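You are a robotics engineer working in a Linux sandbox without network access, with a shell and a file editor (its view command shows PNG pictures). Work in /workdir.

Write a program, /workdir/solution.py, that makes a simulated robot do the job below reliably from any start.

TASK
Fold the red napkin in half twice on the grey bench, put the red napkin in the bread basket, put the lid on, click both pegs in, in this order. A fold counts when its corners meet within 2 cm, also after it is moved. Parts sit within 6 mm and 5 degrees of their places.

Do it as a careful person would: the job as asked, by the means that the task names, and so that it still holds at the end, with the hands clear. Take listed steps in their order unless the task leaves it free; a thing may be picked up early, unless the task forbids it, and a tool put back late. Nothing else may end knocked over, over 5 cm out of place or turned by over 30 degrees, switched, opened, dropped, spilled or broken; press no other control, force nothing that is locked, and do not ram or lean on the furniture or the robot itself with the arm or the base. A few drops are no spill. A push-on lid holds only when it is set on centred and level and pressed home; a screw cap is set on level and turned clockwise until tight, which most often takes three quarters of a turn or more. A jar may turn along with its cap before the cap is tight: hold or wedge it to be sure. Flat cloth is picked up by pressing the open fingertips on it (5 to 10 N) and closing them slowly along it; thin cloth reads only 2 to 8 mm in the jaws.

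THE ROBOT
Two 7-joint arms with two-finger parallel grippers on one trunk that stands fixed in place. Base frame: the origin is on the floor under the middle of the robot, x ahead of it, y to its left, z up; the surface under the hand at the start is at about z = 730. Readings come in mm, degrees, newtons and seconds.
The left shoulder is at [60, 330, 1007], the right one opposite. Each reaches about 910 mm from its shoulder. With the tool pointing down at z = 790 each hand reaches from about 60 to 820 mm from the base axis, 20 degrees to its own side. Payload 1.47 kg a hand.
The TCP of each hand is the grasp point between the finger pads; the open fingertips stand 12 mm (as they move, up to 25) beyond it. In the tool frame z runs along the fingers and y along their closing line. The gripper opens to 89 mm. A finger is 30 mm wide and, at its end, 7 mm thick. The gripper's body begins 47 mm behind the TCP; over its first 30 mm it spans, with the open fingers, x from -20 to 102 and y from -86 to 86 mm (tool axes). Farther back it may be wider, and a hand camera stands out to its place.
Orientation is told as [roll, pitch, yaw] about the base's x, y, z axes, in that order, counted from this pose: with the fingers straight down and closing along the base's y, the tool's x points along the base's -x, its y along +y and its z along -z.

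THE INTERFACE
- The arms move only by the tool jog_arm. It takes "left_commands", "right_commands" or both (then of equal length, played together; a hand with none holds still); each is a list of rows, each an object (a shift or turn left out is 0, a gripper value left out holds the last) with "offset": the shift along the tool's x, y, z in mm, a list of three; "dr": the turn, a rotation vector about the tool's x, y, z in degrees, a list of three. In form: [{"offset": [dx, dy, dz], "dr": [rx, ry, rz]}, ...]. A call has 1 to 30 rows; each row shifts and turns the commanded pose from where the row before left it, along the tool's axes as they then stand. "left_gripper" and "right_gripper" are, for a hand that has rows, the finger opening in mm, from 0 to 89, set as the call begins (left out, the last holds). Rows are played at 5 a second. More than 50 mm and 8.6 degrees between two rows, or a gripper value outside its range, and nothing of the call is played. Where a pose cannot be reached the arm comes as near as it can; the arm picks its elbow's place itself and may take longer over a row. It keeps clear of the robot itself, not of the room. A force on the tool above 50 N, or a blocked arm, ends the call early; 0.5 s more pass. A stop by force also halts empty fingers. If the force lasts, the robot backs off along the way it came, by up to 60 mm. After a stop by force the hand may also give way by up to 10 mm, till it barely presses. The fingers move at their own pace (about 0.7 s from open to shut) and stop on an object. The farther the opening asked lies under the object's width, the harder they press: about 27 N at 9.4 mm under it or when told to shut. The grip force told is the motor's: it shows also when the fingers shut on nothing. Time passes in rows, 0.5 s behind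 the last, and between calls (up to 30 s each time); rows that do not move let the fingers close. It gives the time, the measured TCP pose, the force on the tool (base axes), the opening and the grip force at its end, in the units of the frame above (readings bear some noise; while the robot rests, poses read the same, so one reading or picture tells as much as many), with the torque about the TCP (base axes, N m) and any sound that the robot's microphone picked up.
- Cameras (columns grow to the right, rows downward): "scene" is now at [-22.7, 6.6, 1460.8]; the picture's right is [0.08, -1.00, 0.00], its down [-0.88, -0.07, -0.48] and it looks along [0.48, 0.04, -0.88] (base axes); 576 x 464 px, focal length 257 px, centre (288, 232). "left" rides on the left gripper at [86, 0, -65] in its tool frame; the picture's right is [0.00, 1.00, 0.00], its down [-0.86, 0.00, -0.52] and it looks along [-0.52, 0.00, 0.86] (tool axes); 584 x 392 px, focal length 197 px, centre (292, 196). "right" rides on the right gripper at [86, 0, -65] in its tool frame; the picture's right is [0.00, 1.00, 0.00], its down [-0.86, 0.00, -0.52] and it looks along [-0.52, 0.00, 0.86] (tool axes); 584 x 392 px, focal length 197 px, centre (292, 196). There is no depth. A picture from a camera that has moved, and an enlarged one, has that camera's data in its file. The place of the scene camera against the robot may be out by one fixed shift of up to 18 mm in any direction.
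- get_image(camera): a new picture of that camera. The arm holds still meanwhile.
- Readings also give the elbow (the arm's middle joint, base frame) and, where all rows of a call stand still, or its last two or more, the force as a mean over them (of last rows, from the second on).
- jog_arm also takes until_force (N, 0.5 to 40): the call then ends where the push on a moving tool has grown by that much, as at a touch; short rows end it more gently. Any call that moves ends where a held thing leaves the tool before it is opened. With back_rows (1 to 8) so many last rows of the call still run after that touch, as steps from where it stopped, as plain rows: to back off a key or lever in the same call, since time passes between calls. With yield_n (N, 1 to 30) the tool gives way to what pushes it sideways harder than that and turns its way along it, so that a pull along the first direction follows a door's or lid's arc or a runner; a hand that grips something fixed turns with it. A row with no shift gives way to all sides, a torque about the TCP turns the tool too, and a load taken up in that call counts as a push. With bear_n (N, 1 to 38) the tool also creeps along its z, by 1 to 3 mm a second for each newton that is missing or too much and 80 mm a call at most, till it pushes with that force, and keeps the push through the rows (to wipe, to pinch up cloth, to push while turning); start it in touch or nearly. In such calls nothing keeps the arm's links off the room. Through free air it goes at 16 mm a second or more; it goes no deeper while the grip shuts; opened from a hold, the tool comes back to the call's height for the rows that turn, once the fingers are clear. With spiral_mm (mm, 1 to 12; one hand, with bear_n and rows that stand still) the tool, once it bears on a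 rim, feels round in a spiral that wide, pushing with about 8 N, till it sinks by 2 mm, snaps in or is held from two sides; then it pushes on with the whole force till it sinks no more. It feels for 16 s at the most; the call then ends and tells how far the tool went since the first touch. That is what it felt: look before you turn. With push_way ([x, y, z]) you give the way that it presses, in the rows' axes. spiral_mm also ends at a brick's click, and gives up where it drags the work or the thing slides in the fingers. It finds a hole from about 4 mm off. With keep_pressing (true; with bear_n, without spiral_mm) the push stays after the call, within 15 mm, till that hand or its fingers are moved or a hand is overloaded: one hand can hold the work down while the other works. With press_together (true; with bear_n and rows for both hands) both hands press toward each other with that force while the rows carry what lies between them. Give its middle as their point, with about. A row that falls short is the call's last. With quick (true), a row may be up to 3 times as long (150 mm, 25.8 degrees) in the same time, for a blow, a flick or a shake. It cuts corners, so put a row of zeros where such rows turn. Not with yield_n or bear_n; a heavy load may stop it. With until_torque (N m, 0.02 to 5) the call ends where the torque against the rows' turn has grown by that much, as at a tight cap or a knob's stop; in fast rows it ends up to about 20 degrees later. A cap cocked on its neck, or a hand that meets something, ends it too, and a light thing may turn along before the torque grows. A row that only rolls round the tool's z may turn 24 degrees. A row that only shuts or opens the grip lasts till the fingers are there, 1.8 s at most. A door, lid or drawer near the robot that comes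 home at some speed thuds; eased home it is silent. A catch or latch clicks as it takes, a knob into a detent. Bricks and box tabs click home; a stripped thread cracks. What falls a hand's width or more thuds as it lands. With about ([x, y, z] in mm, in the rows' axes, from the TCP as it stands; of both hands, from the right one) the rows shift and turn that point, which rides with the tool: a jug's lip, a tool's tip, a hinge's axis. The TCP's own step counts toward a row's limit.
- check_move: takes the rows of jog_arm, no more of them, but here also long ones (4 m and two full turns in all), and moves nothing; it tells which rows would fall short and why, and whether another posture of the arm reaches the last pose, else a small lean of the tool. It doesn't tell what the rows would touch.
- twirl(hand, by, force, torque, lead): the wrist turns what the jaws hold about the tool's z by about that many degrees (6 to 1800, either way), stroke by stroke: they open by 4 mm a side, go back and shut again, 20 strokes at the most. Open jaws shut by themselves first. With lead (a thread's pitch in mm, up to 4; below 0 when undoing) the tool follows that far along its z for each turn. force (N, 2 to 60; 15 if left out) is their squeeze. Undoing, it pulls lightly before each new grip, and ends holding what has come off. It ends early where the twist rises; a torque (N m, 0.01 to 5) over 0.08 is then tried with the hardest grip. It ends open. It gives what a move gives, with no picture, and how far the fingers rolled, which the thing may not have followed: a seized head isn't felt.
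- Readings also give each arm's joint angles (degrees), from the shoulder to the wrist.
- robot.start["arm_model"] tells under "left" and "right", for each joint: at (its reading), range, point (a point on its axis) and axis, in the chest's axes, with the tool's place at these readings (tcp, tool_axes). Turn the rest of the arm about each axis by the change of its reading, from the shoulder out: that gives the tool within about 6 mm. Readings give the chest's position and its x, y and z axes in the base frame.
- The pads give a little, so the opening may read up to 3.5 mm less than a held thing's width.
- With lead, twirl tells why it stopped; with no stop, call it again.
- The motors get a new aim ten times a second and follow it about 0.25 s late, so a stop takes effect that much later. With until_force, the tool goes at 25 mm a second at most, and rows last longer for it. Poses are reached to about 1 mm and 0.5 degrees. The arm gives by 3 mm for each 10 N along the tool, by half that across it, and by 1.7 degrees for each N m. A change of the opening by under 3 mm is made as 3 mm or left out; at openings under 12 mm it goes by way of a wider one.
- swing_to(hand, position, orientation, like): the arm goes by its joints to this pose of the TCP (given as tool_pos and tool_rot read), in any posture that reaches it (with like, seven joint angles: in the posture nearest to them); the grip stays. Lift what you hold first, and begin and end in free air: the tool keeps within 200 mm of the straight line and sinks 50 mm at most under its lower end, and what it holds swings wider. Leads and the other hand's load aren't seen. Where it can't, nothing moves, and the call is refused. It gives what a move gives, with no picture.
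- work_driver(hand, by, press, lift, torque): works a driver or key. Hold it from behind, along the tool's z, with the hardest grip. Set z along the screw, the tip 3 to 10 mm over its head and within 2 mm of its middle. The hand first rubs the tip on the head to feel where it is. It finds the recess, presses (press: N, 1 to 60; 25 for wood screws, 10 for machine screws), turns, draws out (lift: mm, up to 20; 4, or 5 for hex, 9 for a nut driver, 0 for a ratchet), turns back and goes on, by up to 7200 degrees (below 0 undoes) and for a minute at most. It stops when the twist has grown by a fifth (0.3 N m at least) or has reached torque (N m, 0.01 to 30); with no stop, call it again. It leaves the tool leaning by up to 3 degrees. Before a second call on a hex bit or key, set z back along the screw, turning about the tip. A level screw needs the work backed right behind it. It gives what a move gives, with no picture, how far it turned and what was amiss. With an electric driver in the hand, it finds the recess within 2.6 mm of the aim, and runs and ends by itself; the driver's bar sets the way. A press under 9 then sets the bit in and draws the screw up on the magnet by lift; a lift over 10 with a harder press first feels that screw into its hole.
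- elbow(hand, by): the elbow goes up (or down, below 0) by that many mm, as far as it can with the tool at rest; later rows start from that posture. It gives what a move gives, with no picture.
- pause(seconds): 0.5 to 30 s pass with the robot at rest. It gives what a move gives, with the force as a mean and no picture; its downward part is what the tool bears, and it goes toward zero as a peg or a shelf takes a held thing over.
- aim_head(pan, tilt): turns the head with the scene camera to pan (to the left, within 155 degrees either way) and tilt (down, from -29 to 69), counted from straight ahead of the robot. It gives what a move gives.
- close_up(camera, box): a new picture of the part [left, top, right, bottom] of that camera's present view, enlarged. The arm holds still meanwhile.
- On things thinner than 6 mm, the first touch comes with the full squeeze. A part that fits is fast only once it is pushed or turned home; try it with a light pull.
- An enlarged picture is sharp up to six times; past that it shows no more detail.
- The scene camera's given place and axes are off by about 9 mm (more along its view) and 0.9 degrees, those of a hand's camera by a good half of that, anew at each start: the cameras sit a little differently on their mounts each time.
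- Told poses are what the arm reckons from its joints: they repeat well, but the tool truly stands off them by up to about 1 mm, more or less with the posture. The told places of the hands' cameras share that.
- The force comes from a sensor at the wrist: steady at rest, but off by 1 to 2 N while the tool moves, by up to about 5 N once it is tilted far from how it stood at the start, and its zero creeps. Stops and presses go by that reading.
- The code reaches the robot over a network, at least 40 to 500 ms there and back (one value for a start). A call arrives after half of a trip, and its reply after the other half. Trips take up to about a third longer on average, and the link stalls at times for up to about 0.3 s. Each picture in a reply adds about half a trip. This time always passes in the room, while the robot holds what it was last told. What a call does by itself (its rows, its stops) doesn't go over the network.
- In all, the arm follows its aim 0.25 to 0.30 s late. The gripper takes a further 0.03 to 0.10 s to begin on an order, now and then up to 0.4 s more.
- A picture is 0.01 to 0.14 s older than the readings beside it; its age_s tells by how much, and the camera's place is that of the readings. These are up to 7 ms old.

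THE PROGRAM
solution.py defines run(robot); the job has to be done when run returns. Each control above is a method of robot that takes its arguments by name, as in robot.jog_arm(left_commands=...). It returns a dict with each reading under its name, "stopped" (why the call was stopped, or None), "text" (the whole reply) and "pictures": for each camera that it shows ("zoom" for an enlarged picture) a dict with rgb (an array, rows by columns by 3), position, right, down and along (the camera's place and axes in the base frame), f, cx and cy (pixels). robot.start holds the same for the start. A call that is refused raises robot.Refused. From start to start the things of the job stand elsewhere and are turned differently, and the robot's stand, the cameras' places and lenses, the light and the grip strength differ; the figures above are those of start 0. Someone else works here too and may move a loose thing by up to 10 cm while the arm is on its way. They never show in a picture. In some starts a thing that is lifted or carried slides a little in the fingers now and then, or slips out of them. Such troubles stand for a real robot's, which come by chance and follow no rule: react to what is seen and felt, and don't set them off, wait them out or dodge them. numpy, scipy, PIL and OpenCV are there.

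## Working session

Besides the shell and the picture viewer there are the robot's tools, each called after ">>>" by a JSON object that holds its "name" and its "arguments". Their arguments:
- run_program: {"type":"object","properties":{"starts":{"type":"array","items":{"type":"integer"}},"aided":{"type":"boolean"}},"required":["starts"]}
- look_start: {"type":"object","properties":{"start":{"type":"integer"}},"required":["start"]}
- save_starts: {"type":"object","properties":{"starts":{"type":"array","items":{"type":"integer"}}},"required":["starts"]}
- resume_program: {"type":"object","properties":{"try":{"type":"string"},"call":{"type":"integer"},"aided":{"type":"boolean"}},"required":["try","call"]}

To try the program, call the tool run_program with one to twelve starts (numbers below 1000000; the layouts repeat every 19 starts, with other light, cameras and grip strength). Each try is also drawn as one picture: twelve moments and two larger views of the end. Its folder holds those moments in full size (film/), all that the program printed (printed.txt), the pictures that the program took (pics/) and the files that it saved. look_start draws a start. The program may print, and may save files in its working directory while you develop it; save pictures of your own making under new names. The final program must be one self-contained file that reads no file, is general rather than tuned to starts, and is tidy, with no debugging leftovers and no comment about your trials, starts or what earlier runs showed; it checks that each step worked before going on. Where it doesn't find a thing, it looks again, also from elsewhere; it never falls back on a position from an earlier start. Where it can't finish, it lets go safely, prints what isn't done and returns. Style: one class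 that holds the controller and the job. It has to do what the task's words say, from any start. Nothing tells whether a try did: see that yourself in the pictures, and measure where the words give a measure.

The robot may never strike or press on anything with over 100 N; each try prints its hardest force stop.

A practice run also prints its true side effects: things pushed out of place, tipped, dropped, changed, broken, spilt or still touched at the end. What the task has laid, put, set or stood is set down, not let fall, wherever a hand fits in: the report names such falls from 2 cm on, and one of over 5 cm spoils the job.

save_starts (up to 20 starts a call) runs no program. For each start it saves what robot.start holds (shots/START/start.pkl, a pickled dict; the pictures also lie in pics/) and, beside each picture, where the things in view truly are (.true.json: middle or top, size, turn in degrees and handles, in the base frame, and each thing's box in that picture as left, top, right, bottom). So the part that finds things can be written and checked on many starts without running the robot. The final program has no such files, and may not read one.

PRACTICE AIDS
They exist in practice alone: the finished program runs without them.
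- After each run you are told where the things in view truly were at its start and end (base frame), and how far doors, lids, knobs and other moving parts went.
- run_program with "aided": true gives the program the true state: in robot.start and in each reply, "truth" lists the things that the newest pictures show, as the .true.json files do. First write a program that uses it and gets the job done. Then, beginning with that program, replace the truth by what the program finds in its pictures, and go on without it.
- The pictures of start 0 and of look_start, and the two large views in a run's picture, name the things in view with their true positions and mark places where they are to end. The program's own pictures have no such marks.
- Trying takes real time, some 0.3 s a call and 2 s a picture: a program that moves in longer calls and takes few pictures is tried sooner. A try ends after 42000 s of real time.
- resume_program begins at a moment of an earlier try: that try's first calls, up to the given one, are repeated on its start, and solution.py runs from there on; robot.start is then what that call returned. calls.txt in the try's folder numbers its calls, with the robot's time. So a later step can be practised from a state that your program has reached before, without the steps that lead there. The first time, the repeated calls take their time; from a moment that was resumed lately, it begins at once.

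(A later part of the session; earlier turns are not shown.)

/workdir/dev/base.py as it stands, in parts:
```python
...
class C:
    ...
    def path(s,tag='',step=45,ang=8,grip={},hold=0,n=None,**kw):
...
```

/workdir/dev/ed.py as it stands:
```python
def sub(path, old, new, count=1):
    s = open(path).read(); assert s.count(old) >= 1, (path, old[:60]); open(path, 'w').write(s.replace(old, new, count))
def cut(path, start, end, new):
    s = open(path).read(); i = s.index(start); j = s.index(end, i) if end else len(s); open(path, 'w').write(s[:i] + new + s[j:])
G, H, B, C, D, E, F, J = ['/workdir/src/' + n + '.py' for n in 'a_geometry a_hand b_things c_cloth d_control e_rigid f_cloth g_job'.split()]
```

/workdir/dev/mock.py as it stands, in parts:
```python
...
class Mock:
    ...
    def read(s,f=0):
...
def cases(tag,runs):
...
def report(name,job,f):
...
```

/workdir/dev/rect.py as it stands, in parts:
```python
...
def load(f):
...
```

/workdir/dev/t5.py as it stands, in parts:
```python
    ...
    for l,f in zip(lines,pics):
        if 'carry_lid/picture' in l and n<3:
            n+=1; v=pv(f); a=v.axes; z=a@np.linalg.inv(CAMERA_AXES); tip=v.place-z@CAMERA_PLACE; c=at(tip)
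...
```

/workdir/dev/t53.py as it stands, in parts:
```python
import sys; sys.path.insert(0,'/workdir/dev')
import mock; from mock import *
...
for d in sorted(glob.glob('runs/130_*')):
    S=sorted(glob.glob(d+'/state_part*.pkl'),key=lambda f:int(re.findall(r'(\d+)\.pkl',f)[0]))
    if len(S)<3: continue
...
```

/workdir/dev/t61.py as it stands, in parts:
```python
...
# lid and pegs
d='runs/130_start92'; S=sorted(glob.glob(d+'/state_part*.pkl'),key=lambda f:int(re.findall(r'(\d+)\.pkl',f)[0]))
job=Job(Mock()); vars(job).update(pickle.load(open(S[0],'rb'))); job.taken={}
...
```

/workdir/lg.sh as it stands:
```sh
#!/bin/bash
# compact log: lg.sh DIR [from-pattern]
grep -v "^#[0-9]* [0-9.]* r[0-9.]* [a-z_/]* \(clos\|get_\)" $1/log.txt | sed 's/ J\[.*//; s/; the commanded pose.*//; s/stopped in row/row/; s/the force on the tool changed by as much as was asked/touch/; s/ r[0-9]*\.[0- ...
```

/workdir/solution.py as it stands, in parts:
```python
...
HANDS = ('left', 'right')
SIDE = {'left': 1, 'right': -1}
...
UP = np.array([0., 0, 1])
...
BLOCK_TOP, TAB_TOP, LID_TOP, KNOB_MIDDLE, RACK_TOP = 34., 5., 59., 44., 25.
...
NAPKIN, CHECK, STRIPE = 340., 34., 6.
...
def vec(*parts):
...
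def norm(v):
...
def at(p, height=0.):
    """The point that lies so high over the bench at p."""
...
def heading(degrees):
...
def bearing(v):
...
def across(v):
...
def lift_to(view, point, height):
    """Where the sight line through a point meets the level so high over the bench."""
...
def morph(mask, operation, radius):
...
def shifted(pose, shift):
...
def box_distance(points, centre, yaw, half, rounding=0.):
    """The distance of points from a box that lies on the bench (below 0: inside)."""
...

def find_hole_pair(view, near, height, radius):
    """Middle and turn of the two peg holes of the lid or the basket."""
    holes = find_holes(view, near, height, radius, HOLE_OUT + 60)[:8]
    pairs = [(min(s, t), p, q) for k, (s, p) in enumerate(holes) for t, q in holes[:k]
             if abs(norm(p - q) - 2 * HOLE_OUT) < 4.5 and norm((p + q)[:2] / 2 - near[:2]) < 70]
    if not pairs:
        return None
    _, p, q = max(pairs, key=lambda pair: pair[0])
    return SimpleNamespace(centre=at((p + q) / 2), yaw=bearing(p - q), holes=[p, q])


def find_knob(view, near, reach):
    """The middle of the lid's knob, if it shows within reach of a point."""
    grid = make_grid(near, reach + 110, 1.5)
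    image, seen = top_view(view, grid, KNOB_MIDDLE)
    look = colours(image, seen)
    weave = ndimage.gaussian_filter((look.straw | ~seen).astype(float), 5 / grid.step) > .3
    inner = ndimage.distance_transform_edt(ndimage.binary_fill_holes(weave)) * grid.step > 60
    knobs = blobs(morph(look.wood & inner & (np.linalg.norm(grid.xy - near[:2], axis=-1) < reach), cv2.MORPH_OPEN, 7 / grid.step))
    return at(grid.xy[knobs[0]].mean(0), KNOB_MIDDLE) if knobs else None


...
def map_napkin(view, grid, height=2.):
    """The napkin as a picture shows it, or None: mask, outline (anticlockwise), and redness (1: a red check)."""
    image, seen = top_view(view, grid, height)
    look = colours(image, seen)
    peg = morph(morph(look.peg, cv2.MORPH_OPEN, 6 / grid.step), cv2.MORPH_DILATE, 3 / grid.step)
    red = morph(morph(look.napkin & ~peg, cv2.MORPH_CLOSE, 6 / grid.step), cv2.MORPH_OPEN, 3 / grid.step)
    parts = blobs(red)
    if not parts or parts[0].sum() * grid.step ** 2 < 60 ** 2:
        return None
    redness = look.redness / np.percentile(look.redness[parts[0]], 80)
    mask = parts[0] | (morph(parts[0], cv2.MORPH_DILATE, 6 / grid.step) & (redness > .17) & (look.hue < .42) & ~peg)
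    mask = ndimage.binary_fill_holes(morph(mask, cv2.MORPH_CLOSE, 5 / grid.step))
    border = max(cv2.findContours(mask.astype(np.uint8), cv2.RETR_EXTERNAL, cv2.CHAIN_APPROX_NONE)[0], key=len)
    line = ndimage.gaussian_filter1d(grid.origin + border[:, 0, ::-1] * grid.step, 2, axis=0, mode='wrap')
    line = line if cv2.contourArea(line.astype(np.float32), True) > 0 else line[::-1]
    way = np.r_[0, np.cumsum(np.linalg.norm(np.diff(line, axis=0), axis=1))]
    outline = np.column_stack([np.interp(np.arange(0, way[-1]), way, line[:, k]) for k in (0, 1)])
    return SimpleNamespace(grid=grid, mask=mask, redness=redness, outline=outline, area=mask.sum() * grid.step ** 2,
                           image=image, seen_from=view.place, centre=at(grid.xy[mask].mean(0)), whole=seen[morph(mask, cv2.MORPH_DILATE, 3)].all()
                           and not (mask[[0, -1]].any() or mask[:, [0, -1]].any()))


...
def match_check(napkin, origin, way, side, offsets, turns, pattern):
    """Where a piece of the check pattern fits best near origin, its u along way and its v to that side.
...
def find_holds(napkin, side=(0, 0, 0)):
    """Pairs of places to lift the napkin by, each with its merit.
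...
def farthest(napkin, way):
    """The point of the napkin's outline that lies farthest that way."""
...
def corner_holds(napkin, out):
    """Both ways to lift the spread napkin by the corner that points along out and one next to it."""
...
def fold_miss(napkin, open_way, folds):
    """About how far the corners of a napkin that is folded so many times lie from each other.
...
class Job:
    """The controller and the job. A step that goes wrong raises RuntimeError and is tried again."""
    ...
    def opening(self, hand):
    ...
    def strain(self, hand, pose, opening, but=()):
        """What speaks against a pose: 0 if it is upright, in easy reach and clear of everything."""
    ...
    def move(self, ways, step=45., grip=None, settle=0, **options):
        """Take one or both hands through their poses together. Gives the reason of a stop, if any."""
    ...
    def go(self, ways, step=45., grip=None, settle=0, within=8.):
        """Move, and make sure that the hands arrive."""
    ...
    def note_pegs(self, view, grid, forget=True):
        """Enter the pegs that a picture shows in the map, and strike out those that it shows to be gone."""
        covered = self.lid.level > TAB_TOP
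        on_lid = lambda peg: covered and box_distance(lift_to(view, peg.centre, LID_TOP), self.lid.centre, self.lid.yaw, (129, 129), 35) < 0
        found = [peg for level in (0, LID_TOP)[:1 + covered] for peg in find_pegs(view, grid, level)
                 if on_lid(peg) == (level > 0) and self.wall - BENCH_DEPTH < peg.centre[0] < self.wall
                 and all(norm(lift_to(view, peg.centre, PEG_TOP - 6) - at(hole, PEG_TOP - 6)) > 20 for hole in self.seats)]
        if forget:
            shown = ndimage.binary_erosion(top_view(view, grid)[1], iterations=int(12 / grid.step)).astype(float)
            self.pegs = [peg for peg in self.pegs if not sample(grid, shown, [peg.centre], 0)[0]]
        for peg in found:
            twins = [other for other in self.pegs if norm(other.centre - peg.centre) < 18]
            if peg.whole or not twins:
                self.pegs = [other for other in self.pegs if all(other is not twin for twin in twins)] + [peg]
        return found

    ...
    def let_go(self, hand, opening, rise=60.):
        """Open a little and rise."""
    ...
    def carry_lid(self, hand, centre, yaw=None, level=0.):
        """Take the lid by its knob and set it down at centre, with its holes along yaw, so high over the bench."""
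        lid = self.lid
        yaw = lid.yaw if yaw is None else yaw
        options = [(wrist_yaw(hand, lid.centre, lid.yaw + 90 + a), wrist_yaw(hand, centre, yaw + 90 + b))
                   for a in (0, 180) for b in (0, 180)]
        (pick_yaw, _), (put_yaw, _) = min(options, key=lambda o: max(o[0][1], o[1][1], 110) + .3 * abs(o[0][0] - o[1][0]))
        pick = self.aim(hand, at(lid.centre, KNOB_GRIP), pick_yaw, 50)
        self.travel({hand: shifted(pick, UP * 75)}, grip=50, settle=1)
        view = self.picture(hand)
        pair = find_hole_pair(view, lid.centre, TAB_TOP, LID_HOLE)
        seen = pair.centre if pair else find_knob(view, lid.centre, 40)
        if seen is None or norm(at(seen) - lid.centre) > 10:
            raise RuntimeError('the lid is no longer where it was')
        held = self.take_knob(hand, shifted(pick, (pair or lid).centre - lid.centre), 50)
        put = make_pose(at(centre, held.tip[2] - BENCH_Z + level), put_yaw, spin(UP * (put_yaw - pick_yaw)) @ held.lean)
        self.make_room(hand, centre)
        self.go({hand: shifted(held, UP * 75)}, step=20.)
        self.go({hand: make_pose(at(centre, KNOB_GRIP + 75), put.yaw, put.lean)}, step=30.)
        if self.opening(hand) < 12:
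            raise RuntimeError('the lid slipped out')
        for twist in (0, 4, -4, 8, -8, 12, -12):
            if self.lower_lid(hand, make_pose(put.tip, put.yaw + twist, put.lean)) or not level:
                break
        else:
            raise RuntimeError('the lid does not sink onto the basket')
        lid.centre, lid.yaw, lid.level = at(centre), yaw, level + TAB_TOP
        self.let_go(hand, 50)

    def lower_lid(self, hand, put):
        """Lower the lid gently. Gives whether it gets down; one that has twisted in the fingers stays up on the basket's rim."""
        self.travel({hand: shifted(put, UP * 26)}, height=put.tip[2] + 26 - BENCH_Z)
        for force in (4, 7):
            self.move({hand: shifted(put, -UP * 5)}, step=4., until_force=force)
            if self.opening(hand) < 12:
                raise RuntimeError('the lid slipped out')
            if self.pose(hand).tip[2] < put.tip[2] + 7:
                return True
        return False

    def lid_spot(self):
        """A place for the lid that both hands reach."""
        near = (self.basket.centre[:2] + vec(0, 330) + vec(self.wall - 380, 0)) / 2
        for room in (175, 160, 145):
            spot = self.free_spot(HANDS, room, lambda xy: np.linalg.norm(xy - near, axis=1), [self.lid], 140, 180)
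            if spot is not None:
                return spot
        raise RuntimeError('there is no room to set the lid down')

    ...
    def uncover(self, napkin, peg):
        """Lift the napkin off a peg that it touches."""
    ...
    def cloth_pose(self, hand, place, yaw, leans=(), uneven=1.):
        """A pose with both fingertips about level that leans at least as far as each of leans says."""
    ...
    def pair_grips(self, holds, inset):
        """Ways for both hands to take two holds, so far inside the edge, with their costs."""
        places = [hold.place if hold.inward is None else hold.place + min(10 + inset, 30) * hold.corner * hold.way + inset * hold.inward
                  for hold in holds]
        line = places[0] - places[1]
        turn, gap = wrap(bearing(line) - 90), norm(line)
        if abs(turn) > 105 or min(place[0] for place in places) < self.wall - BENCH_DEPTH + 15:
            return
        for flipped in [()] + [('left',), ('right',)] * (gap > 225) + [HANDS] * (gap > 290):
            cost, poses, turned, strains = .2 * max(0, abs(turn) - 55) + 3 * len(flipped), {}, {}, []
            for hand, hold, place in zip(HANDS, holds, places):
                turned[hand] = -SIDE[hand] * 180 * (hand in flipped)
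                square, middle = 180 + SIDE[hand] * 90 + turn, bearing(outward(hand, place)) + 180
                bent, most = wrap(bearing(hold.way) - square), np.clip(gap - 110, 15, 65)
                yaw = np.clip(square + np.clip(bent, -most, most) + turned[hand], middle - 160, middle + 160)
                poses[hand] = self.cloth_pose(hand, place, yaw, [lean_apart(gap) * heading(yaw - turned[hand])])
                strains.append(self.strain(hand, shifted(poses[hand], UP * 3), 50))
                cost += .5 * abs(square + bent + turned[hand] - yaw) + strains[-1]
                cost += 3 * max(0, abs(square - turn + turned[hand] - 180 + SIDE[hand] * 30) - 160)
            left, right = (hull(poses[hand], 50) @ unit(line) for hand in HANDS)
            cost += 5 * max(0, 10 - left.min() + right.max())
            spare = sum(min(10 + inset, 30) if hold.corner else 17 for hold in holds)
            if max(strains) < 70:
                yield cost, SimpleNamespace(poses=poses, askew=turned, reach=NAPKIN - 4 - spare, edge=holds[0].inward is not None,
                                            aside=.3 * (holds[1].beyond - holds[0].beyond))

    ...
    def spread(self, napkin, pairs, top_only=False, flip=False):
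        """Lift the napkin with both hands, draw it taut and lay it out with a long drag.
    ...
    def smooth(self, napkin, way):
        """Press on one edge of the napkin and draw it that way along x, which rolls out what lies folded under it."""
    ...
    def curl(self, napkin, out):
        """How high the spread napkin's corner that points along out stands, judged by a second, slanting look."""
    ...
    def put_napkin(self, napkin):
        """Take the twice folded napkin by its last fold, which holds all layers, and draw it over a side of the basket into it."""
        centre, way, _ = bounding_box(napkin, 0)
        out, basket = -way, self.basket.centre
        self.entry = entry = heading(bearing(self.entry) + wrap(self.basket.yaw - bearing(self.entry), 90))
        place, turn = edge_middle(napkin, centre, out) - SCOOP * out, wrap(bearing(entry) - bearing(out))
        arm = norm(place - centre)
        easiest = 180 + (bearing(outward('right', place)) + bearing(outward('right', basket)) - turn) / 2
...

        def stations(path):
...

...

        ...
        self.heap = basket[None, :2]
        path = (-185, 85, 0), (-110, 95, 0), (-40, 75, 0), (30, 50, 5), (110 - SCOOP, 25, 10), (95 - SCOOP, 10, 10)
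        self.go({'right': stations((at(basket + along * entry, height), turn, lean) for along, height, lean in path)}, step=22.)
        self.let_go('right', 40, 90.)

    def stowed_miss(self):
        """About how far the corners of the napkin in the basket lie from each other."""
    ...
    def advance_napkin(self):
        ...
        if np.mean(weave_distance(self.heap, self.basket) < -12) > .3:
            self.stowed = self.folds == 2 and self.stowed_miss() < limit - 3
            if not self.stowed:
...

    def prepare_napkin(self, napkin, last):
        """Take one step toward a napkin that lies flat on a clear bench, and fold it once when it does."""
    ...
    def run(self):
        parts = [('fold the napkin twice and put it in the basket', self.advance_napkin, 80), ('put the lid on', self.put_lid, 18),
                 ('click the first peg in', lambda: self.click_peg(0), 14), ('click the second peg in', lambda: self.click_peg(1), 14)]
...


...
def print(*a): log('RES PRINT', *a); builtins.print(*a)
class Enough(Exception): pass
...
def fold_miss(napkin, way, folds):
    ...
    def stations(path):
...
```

```bash
cd /workdir; for s in 1002 1003 1009 1007; do echo == $s; ./lg.sh runs/132_start$s 150 | grep -A60 "RES twist" | grep "lower_lid.*until_force\|does not sink\|take_knob/hold\|Trying again\|twist" | sed 's/put_lid\///; s/_cl\///; s/carry_lid\///; s/right=[0-9]* //' | head -24; done; for s in 1002 1004 1005 1006 1008 110; do ./lg.sh runs/132_start$s 200 | grep -B1 "slipped out" | grep "^#" | cut -c1-190; done; cat src/*.py | awk 'length>135{print length": "$0}'
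```

```text
== 1002
RES twist 6
#265 609.6 take_knob/hold rightG=0.0 r [386.7 -44.9 763.8] y-166 F[-0.5, 0.6, 0.5] o31.9/28
#269 617.1 lower_lid until_force=4 r [ 367.1 -416.2 817.7] y-157 F[-0.1, 0.4, -1.6] o31.9/28 > row 4 (right hand): touch
#270 618.2 lower_lid until_force=7 r [ 367.1 -416.3 817.3] y-157 F[-0.8, 0.3, 0.5] o31.9/28 > row 3 (right hand): touch
#272 620.8 lower_lid until_force=4 r [ 365.8 -416.3 817.1] y-153 F[-0.2, 0.5, -1.6] o31.9/28 > row 4 (right hand): touch
#273 621.9 lower_lid until_force=7 r [ 366.5 -416.1 817.1] y-153 F[-0.2, 1.1, -0.5] o31.9/28 > row 3 (right hand): touch
#275 624.8 lower_lid until_force=4 r [ 366.2 -415.7 817.7] y-161 F[-0.8, 0.7, 0.6] o31.6/29 > row 4 (right hand): touch
#276 625.9 lower_lid until_force=7 r [ 366.2 -415.7 817.6] y-161 F[-0.8, 0.4, 0.0] o31.6/28 > row 2 (right hand): touch
#278 628.7 lower_lid until_force=4 r [ 366.5 -415.8 817.3] y-149 F[-0.9, 1.1, 1.3] o31.6/28 > row 4 (right hand): touch
#279 629.8 lower_lid until_force=7 r [ 366.3 -415.9 817.3] y-149 F[-0.3, 0.0, 0.3] o31.6/28 > row 3 (right hand): touch
#281 633.0 lower_lid until_force=4 r [ 366.1 -416.1 814.3] y-165 l[0. 1.] F[-0.2, 0.6, -1.5] o31.6/28 > row 5 (right han
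#282 634.4 lower_lid until_force=7 r [ 366.8 -416.2 807.7] y-165 F[0.2, 0.6, -0.4] o31.6/28 > row 5 (right hand): touch
#284 637.4 lower_lid until_force=4 r [ 365.1 -415.6 817.9] y-145 F[-0.2, 1.0, -1.8] o31.6/28 > row 4 (right hand): touch
#285 638.5 lower_lid until_force=7 r [ 366. -415.6 817.8] y-145 F[-0.2, 0.8, -1.8] o31.6/28 > row 2 (right hand): touch
#287 641.7 lower_lid until_force=4 r [ 366.2 -416.1 816.7] y-169 F[-0.3, 0.7, -1.7] o31.6/28 > row 4 (right hand): touch
#288 642.8 lower_lid until_force=7 r [ 366. -415.9 815.7] y-169 F[-0.1, 0.7, -1.5] o31.6/28 > row 3 (right hand): touch
RES PRINT Trying again: the lid does not sink onto the basket
#313 685.9 take_knob/hold rightG=0.0 r [385.7 -46. 764.3] y-162 F[-0.6, 0.3, 0.2] o31.9/28
#317 693.0 lower_lid until_force=4 r [ 365.1 -400.8 817.8] y-156 F[-0.4, 0.4, -1.2] o31.6/28 > row 4 (right hand): touch
#318 694.1 lower_lid until_force=7 r [ 365.5 -400.9 817.6] y-156 F[-0.9, 0.3, 0.2] o31.6/28 > row 3 (right hand): touch
#320 696.8 lower_lid until_force=4 r [ 364.1 -401.2 817.8] y-152 F[-0.3, 0.3, -1.4] o31.6/28 > row 4 (right hand): touch
#321 697.8 lower_lid until_force=7 r [ 364.2 -401.3 817.5] y-152 F[-0.4, 0.2, -0.1] o31.6/28 > row 2 (right hand): touch
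#323 701.4 lower_lid until_force=4 r [ 364.9 -401.2 799.6] y-160 F[-1.3, 1.0, 1.4] o31.6/28 > row 8 (right hand): touch
== 1003
RES twist 6
#253 642.4 take_knob/hold rightG=0.0 r [559.4 -18.7 764. ] y-159 F[-0.5, -0.3, 0.3] o32.1/28
#257 650.4 lower_lid until_force=4 r [ 624.3 -366.1 817.5] y-148 l[-0. -1.] F[-0.5, -0.5, 0.3] o32.1/27 > row 4 (right h
#258 651.7 lower_lid until_force=7 r [ 624. -366.1 817.5] y-148 l[ 0. -1.] F[-0.7, -0.1, 0.1] o32.1/28 > row 3 (right ha
#260 654.8 lower_lid until_force=4 r [ 624.8 -365.8 817.6] y-144 l[ 0. -1.] F[-0.1, -0.1, -0.2] o32.1/28 > row 4 (right 
#261 656.2 lower_lid until_force=7 r [ 624.1 -365.4 817.3] y-144 F[-0.5, 0.2, 0.0] o32.1/28 > row 3 (right hand): touch
#263 659.5 lower_lid until_force=4 r [ 624.3 -364.9 816.9] y-152 F[-0.4, -0.2, -1.7] o32.1/28 > row 4 (right hand): touc
#264 661.2 lower_lid until_force=7 r [ 623.5 -365.6 809.1] y-152 F[0.1, 0.0, -0.4] o31.5/28 > row 5 (right hand): touch
#266 664.5 lower_lid until_force=4 r [ 624. -365.2 815.2] y-140 l[ 0. -1.] F[0.3, -0.1, 0.0] o31.5/27 > row 5 (right han
#267 666.0 lower_lid until_force=7 r [ 624.2 -365.2 815.2] y-140 l[ 0. -1.] F[-0.8, 0.3, 0.1] o31.5/28 > row 3 (right ha
#269 669.5 lower_lid until_force=4 r [ 624.2 -365.1 815.2] y-156 F[-0.2, -0.4, -0.3] o31.5/28 > row 5 (right hand): touc
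#270 670.9 lower_lid until_force=7 r [ 624.2 -365.2 815.2] y-156 F[-0.4, -0.3, -0.3] o31.5/28 > row 3 (right hand): touc
#272 674.4 lower_lid until_force=4 r [ 624.4 -364.9 815. ] y-136 F[-0.1, 0.0, -0.5] o31.5/28 > row 4 (right hand): touch
#273 675.8 lower_lid until_force=7 r [ 624.3 -365. 815. ] y-136 F[-0.7, 0.2, -0.3] o31.5/28 > row 3 (right hand): touch
#275 679.6 lower_lid until_force=4 r [ 623.9 -365.6 814.8] y-160 l[ 0. -1.] F[-0.2, -0.5, -0.6] o31.5/28 > row 4 (right 
#276 681.0 lower_lid until_force=7 r [ 623.7 -365.6 814.8] y-160 l[ 0. -1.] F[-0.7, -0.5, 0.4] o31.5/28 > row 3 (right h
RES PRINT Trying again: the lid does not sink onto the basket
#301 733.5 take_knob/hold rightG=0.0 r [558.2 -18.8 764.1] y-159 F[-0.3, -0.5, 0.3] o32.1/28
#305 741.7 lower_lid until_force=4 r [ 624.9 -372.4 817.5] y-151 F[-0.4, -0.4, -1.5] o32.1/28 > row 4 (right hand): touc
#306 744.0 lower_lid until_force=7 r [ 625.1 -373. 799.8] y-151 F[0.1, -0.8, -1.2] o32.1/28 > row 7 (right hand): touch
== 1009
RES twist 6
#235 649.9 take_knob/hold rightG=0.0 r [547.2 -4.2 764.8] y-154 F[0.3, 0.5, 0.1] o31.9/28
#239 658.8 lower_lid until_force=4 r [ 603.6 -344.9 817.9] y-147 F[0.7, -0.1, -0.2] o31.9/28 > row 4 (right hand): touch
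#240 660.4 lower_lid until_force=7 r [ 602.8 -345.2 818. ] y-147 F[0.4, -0.2, -0.1] o31.9/28 > row 3 (right hand): touch
#242 663.8 lower_lid until_force=4 r [ 603. -343.9 818.7] y-143 F[1.5, -0.1, -2.0] o31.9/28 > row 4 (right hand): touch
#243 665.4 lower_lid until_force=7 r [ 603.2 -344.7 817. ] y-143 F[0.6, -0.1, -0.7] o31.9/28 > row 3 (right hand): touch
#245 669.9 lower_lid until_force=4 r [ 602.9 -343.7 799.9] y-151 F[0.6, -0.1, -2.0] o31.9/28 > row 8 (right hand): touch
== 1007
RES twist -9
#248 596.3 take_knob/hold rightG=0.0 r [422.9 -12.1 764.6] y125 F[0.9, -0.1, 0.3] o31.9/28
#252 603.5 lower_lid until_force=4 r [ 451. -347.4 818. ] y116 F[0.7, -0.6, -0.2] o31.9/27 > row 4 (right hand): touch
#253 604.6 lower_lid until_force=7 r [ 450.8 -347.3 818. ] y116 F[0.7, -0.2, 0.6] o31.9/28 > row 3 (right hand): touch
#255 607.3 lower_lid until_force=4 r [ 450.7 -347.4 817.8] y119 F[0.7, -0.5, 0.3] o31.9/28 > row 4 (right hand): touch
#256 608.5 lower_lid until_force=7 r [ 450.7 -347.4 817.8] y120 F[0.3, -0.2, 0.7] o31.9/28 > row 3 (right hand): touch
#258 611.1 lower_lid until_force=4 r [ 450.2 -347.7 818. ] y112 F[0.6, -0.3, -1.5] o31.9/28 > row 4 (right hand): touch
#259 612.3 lower_lid until_force=7 r [ 450.9 -347.7 817.6] y112 F[-1.9, -0.2, 4.2] o31.9/28 > row 3 (right hand): touch
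#261 616.0 lower_lid until_force=4 r [ 450.4 -348. 800.1] y123 F[0.6, -0.2, -0.5] o31.9/28 > row 8 (right hand): touch
RES PRINT Trying again: the peg was missed
#28 48.1 prepare_napkin/clear_zone/_cl/carry_lid left=4 l [349.8 252.2 839. ] y77 l[-1. 0.] F[0.0, 0.0, 0.1] o0.0/21 > row 4 (left hand): the held thing left the tool
#286 727.8 click_peg/stand_peg/hand_over/travel left=16 right=16 leftG=0.0 rightG=40.0 l [614.7 7.4 805. ] y-171 l[-0. -5.] F[-0.1, 0.4, -0.1] o0.0/20 r [ 414.5 -397.3 997.3] y99 l[0. 4.] F[
#239 591.7 put_lid/_cl/carry_lid left=17 l [368.3 330.6 839.9] y170 F[0.3, 0.1, 0.3] o0.0/23 > row 5 (left hand): the held thing left the tool
#211 548.7 put_lid/_cl/carry_lid left=15 l [501.3 -55.3 839.1] y-178 F[-0.2, 0.1, -1.0] o0.0/23 > row 15 (left hand): the held thing left the tool
#272 659.3 click_peg/stand_peg/hand_over/travel left=16 right=16 leftG=0.0 rightG=40.0 l [474.8 119.3 805.8] y-123 l[ -0. -29.] F[-0.4, -1.1, -1.0] o0.0/20 r [ 491.5 -111.3 863.2] y151 l[-0.
#228 636.8 put_lid/_cl/carry_lid right=12 r [ 577.3 -120.5 839.4] y-157 F[-0.1, 0.0, 0.0] o0.0/23 > row 4 (right hand): the held thing left the tool
146:                            image=image, seen_from=view.place, centre=at(grid.xy[mask].mean(0)), whole=seen[morph(mask, cv2.MORPH_DILATE, 3)].all()
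143:         hem = [match_check(napkin, origin + k * CHECK * side * across(inward), inward, side, [np.arange(-9, 9.1, 1.5)] * 2, turns, crossing)[0]
136:         return [shifted(pose, vec(min(0, max(0, overlaps[0], overlaps[-1]) - overlap), 0, 0)) for pose, overlap in zip(poses, overlaps)]
140:         on_lid = lambda peg: covered and box_distance(lift_to(view, peg.centre, LID_TOP), self.lid.centre, self.lid.yaw, (129, 129), 35) < 0
137:         pairs = [[p, q] for p in marks for q in marks if norm(p + q - 2 * centre) < 18 and (p - q) @ (self.seats[0] - self.seats[1]) > 0]
139:         pose = min((self.cloth_pose(hand, place, bearing(away) + turn) for turn in (0, 180)), key=lambda pose: self.strain(hand, pose, 50))
136:         places = [hold.place if hold.inward is None else hold.place + min(10 + inset, 30) * hold.corner * hold.way + inset * hold.inward
147:         places = {hand: inner[np.argmin(np.linalg.norm(inner - ends[hand] + SIDE[hand] * .12 * line - vec(5 * way, 0), axis=1))] for hand in HANDS}
138:         if line[1] < 130 or abs(line[0]) > 90 or any(self.strain(hand, poses[hand], 0) > 30 for poses in (first, last) for hand in HANDS):
140:             self.spread(napkin, corner_holds(napkin, ear), flip=self.curl(napkin, ear) > 9 or self.passes > 5 and self.chance.random() < .4)
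```

```bash
cd /workdir; cat > /tmp/e2.py <<'E'
import sys; sys.path.insert(0,'/workdir/dev')
from ed import *
# stow path
cut(F,"        path = (-185, 85, 0), (-110, 95, 0), (-40, 75, 0)","        self.let_go('right', 40, 90.)",
'''        path = (-185, 85, 0), (-110, 105, 0), (-40, 115, 0), (-5, 112, 0), (25, 90, 0), (50, 50, 5), (70, 22, 10), (68, 10, 10)
        self.go({'right': stations((at(basket + along * entry, height), turn, lean) for along, height, lean in path)}, step=16., settle=2)
''')
sub(F,'''        """Take the twice folded napkin by its last fold, which holds all layers, and draw it over a side of the basket into it."""
''','''        """Take the twice folded napkin by its last fold, which holds all layers, and draw it over a side of the basket into it.

        The rim combs the layers straight. The hand stays high till the open edge has left the rim, so that it lands trailing.
        """
''')
sub(F,"        self.go({'right': stations((at(basket + along * entry, height), turn, lean) for along, height, lean in path)}, step=16., settle=2)\n",
"        poses = stations((at(basket + along * entry, height), turn, lean) for along, height, lean in path)\n        self.go({'right': poses}, step=16., settle=2)\n")
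sub(J,"self.stowed_miss() < limit - 3","self.stowed_miss() < limit - 5")
sub(J,"self.advance_napkin, 80)","self.advance_napkin, 60)")
# lid
sub(E,"(0, 4, -4, 8, -8, 12, -12)","(0, 3.5, -3.5, 7, -7, 10.5, -10.5)")
cut(E,"        for force in (4, 7):\n","    def lid_spot(",
'''        for force, most in ((4, np.inf), (7, 15), (9, 15), (11, 7)):
            self.move({hand: shifted(put, -UP * 5)}, step=4., until_force=force)
            if self.opening(hand) < 12:
                raise RuntimeError('the lid slipped out')
            height = self.pose(hand).tip[2] - put.tip[2]
            if not 7 < height < most:
                break
        return height <= 7

''')
# long lines
sub(C,"""    return SimpleNamespace(grid=grid, mask=mask, redness=redness, outline=outline, area=mask.sum() * grid.step ** 2,
                           image=image, seen_from=view.place, centre=at(grid.xy[mask].mean(0)), whole=seen[morph(mask, cv2.MORPH_DILATE, 3)].all()
                           and not (mask[[0, -1]].any() or mask[:, [0, -1]].any()))
""","""    whole = seen[morph(mask, cv2.MORPH_DILATE, 3)].all() and not (mask[[0, -1]].any() or mask[:, [0, -1]].any())
    return SimpleNamespace(grid=grid, mask=mask, redness=redness, outline=outline, area=mask.sum() * grid.step ** 2,
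                           image=image, seen_from=view.place, centre=at(grid.xy[mask].mean(0)), whole=whole)
""")
sub(C,"""        hem = [match_check(napkin, origin + k * CHECK * side * across(inward), inward, side, [np.arange(-9, 9.1, 1.5)] * 2, turns, crossing)[0]
               for k in range(4)]
""","""        hem = [match_check(napkin, origin + k * CHECK * side * across(inward), inward, side, [np.arange(-9, 9.1, 1.5)] * 2,
                           turns, crossing)[0] for k in range(4)]
""")
sub(D,"""        return [shifted(pose, vec(min(0, max(0, overlaps[0], overlaps[-1]) - overlap), 0, 0)) for pose, overlap in zip(poses, overlaps)]
""","""        allowed = max(0, overlaps[0], overlaps[-1])
        return [shifted(pose, vec(min(0, allowed - overlap), 0, 0)) for pose, overlap in zip(poses, overlaps)]
""")
sub(D,"""        covered = self.lid.level > TAB_TOP
        on_lid = lambda peg: covered and box_distance(lift_to(view, peg.centre, LID_TOP), self.lid.centre, self.lid.yaw, (129, 129), 35) < 0
""","""        lid, covered = self.lid, self.lid.level > TAB_TOP
        on_lid = lambda peg: covered and box_distance(lift_to(view, peg.centre, LID_TOP), lid.centre, lid.yaw, [lid.half] * 2, 35) < 0
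""")
sub(E,"""        pairs = [[p, q] for p in marks for q in marks if norm(p + q - 2 * centre) < 18 and (p - q) @ (self.seats[0] - self.seats[1]) > 0]
""","""        line = self.seats[0] - self.seats[1]
        pairs = [[p, q] for p in marks for q in marks if norm(p + q - 2 * centre) < 18 and (p - q) @ line > 0]
""")
sub(F,"""        pose = min((self.cloth_pose(hand, place, bearing(away) + turn) for turn in (0, 180)), key=lambda pose: self.strain(hand, pose, 50))
""","""        poses = [self.cloth_pose(hand, place, bearing(away) + turn) for turn in (0, 180)]
        pose = min(poses, key=lambda pose: self.strain(hand, pose, 50))
""")
sub(F,"""        places = [hold.place if hold.inward is None else hold.place + min(10 + inset, 30) * hold.corner * hold.way + inset * hold.inward
                  for hold in holds]
""","""        along = min(10 + inset, 30)
        places = [hold.place if hold.inward is None else hold.place + along * hold.corner * hold.way + inset * hold.inward
                  for hold in holds]
""")
sub(F,"spare = sum(min(10 + inset, 30) if hold.corner else 17 for hold in holds)","spare = sum(along if hold.corner else 17 for hold in holds)")
sub(F,"""        places = {hand: inner[np.argmin(np.linalg.norm(inner - ends[hand] + SIDE[hand] * .12 * line - vec(5 * way, 0), axis=1))] for hand in HANDS}
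""","""        nearest = lambda point: inner[np.argmin(np.linalg.norm(inner - point, axis=1))]
        places = {hand: nearest(ends[hand] - SIDE[hand] * .12 * line + vec(5 * way, 0)) for hand in HANDS}
""")
sub(F,"""        if line[1] < 130 or abs(line[0]) > 90 or any(self.strain(hand, poses[hand], 0) > 30 for poses in (first, last) for hand in HANDS):
""","""        strain = max(self.strain(hand, poses[hand], 0) for poses in (first, last) for hand in HANDS)
        if line[1] < 130 or abs(line[0]) > 90 or strain > 30:
""")
sub(J,"""            self.spread(napkin, corner_holds(napkin, ear), flip=self.curl(napkin, ear) > 9 or self.passes > 5 and self.chance.random() < .4)
""","""            flip = self.curl(napkin, ear) > 9 or self.passes > 5 and self.chance.random() < .4
            self.spread(napkin, corner_holds(napkin, ear), flip=flip)
""")
E
python3 /tmp/e2.py && cat src/*.py > solution.py && cat src/*.py | awk 'length>135{print length": "$0}'
cat > dev/t62.py <<'E'
import sys; sys.path.insert(0,'/workdir/dev')
import mock; from mock import *
G=vars(mock)
for name,job,nap in list(cases('f2',['130']))[:5]:
    report(name,job,lambda: job.put_napkin(nap)); print('  miss',round(fold_miss(nap,heading(0),2)),nap.whole)
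for name,job,nap in list(cases('p',['130']))[:5]:
    report(name,job,lambda: job.spread(nap,find_holds(nap)))
    report(name,job,lambda: job.smooth(nap,1))
    job.heap=nap.grid.xy[nap.mask][::40]
    report(name,job,lambda: job.uncover(nap,SimpleNamespace(centre=farthest(nap,heading(90)))))
    job.curl=lambda *a:0; job.clear_zone=lambda n:False; job.fold_once=lambda l:None
    small=SimpleNamespace(**vars(nap)); small.area*=.4
    st=[]
    for k in range(7):
        job.prepare_napkin(small,None); st.append(job.stalls)
    print('  stalls',st)
d='runs/130_start92'; S=sorted(glob.glob(d+'/state_part*.pkl'),key=lambda f:int(re.findall(r'(\d+)\.pkl',f)[0]))
job=Job(Mock()); vars(job).update(pickle.load(open(S[0],'rb'))); job.taken={}
job.opening=lambda h:32.; job.picture=lambda *a:None; fp,fk=G['find_hole_pair'],G['find_knob']; G['find_hole_pair']=lambda *a:None; G['find_knob']=lambda v,c,r:c
job.lid.centre=at((500,-20)); job.carry_lid('right',job.basket.centre,job.basket.yaw,BLOCK_TOP); print('lid ok',job.pose('right').tip)
G['find_hole_pair'],G['find_knob']=fp,fk
E
python3 dev/t62.py && python3 dev/t53.py | head -6; python3 - <<'E'
import ast,builtins,sys
src=open('/workdir/solution.py').read(); t=ast.parse(src)
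names={n.id for n in ast.walk(t) if isinstance(n,ast.Name) and isinstance(n.ctx,ast.Load)}
defined={n.id for n in ast.walk(t) if isinstance(n,ast.Name) and isinstance(n.ctx,ast.Store)}|{a.arg for n in ast.walk(t) if isinstance(n,ast.arguments) for a in n.args+n.kwonlyargs+[x for x in (n.vararg,n.kwarg) if x]}|{n.name for n in ast.walk(t) if isinstance(n,(ast.FunctionDef,ast.ClassDef))}|{(a.asname or a.name) for n in ast.walk(t) if isinstance(n,(ast.Import,ast.ImportFrom)) for a in n.names}|{n.name for n in ast.walk(t) if isinstance(n,ast.ExceptHandler)}
print('undefined',names-defined-set(dir(builtins)))
attrs={n.attr for n in ast.walk(t) if isinstance(n,ast.Attribute)}
print('unused',[n.name for n in ast.walk(t) if isinstance(n,ast.FunctionDef) and n.name not in names|attrs],[n.id for s in t.body if isinstance(s,ast.Assign) for n in ast.walk(s) if isinstance(n,ast.Name) and isinstance(n.ctx,ast.Store) and n.id not in names])
print(len(src.splitlines()),'lines')
E
```

```text
130_start100 ok rows 91 over -86 roll 123 lean 10 room 192
  miss 9 True
130_start101 ok rows 82 over -117 roll 134 lean 10 room 213
  miss 9 True
130_start102 ok rows 90 over -111 roll 131 lean 10 room 259
  miss 8 True
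130_start103 ok rows 84 over -28 roll 120 lean 10 room 193
  miss 9 True
130_start110 ok rows 82 over -125 roll 121 lean 10 room 201
  miss 16 True
130_start100 ok rows 128 over 0 roll 125 lean 1 room 26
130_start100 ok rows 168 over 72 roll 125 lean 2 room 26
130_start100 ok rows 212 over 72 roll 125 lean 2 room 26
  stalls [np.int64(1), np.int64(2), np.int64(3), np.int64(4), 0, np.int64(0), np.int64(1)]
130_start101 ok rows 126 over 0 roll 141 lean 20 room 53
130_start101 ok rows 176 over 0 roll 141 lean 20 room 53
130_start101 ok rows 234 over 0 roll 141 lean 20 room 51
  stalls [np.int64(1), np.int64(2), np.int64(3), np.int64(4), 0, np.int64(0), np.int64(1)]
130_start102 ok rows 126 over -42 roll 138 lean 0 room 132
130_start102 ok rows 172 over -27 roll 138 lean 0 room 132
130_start102 ok rows 229 over -20 roll 138 lean 3 room 132
  stalls [np.int64(1), np.int64(2), np.int64(3), np.int64(4), 0, np.int64(0), np.int64(1)]
130_start103 ok rows 130 over 0 roll 124 lean 16 room 21
130_start103 ok rows 130 over 0 roll 124 lean 16 room 21
130_start103 ok rows 187 over 0 roll 124 lean 16 room 21
  stalls [np.int64(1), np.int64(2), np.int64(3), np.int64(4), 0, np.int64(0), np.int64(1)]
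130_start110 ok rows 126 over -29 roll 130 lean 0 room 46
130_start110 ok rows 172 over -9 roll 130 lean 0 room 46
130_start110 ok rows 218 over -4 roll 146 lean 0 room 46
  stalls [np.int64(1), np.int64(2), np.int64(3), np.int64(4), 0, np.int64(0), np.int64(1)]
lid ok [ 499.75921129 -340.88337082  853.        ]
runs/130_start100 no loose peg is seen over -1 roll 119 low 1003 [0, 0, 55, 64, 32, 0, 79, 0, 79, 0, 32, 0]
    stays True False [[0.0, -0.0, 0.0], [0.0, 0.0, 0.0]]
    shift over -3 roll 72 uv 20 6 yaw -90 lean [0. 0. 0.] nap 19
runs/130_start101 no loose peg is seen over -20 roll 134 low 1003 [0, 0, 0, 0, 0, 0, 0, 0, 0, 0, 0, 0]
    stays True False [[0.0, 0.0, 0.0], [0.0, 0.0, 0.0]]
    shift over -2 roll 72 uv -13 -6 yaw 0 lean [0. 0. 0.] nap -12
undefined set()
unused ['__init__'] ['CAMERA_TILT']
1977 lines
```

```bash
cd /workdir; sed -i '/^CAMERA_TILT = /d' src/a_geometry.py; cat src/*.py > solution.py; grep -c CAMERA_TILT solution.py; python3 -c "
import ast;ast.parse(open('solution.py').read());print('ok')"; grep -n "open(\|pickle\|truth\|log(" solution.py | grep -v np.log; rm -rf src_v15; cp -r src src_v15; ls runs | tail -2; tail -22 solution.py
```

```text
0
ok
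132_start1010
132_start110
                    return True
            except (RuntimeError, ValueError, IndexError, self.robot.Refused) as trouble:
                print('Trying again:', trouble)
                self.lost, self.mishaps = True, self.mishaps + 1
        return False

    def run(self):
        parts = [('fold the napkin twice and put it in the basket', self.advance_napkin, 60), ('put the lid on', self.put_lid, 18),
                 ('click the first peg in', lambda: self.click_peg(0), 14), ('click the second peg in', lambda: self.click_peg(1), 14)]
        while parts and self.work(*parts[0][1:]):
            parts.pop(0)
        try:
            if parts:
                self.put_back(HANDS)
            self.rest(*HANDS)
        except (RuntimeError, self.robot.Refused) as trouble:
            print('The hands are not drawn back:', trouble)
        print('Not done: ' + '; '.join(part[0] for part in parts) if parts else 'The job is done.')


def run(robot):
    Job(robot).run()
```

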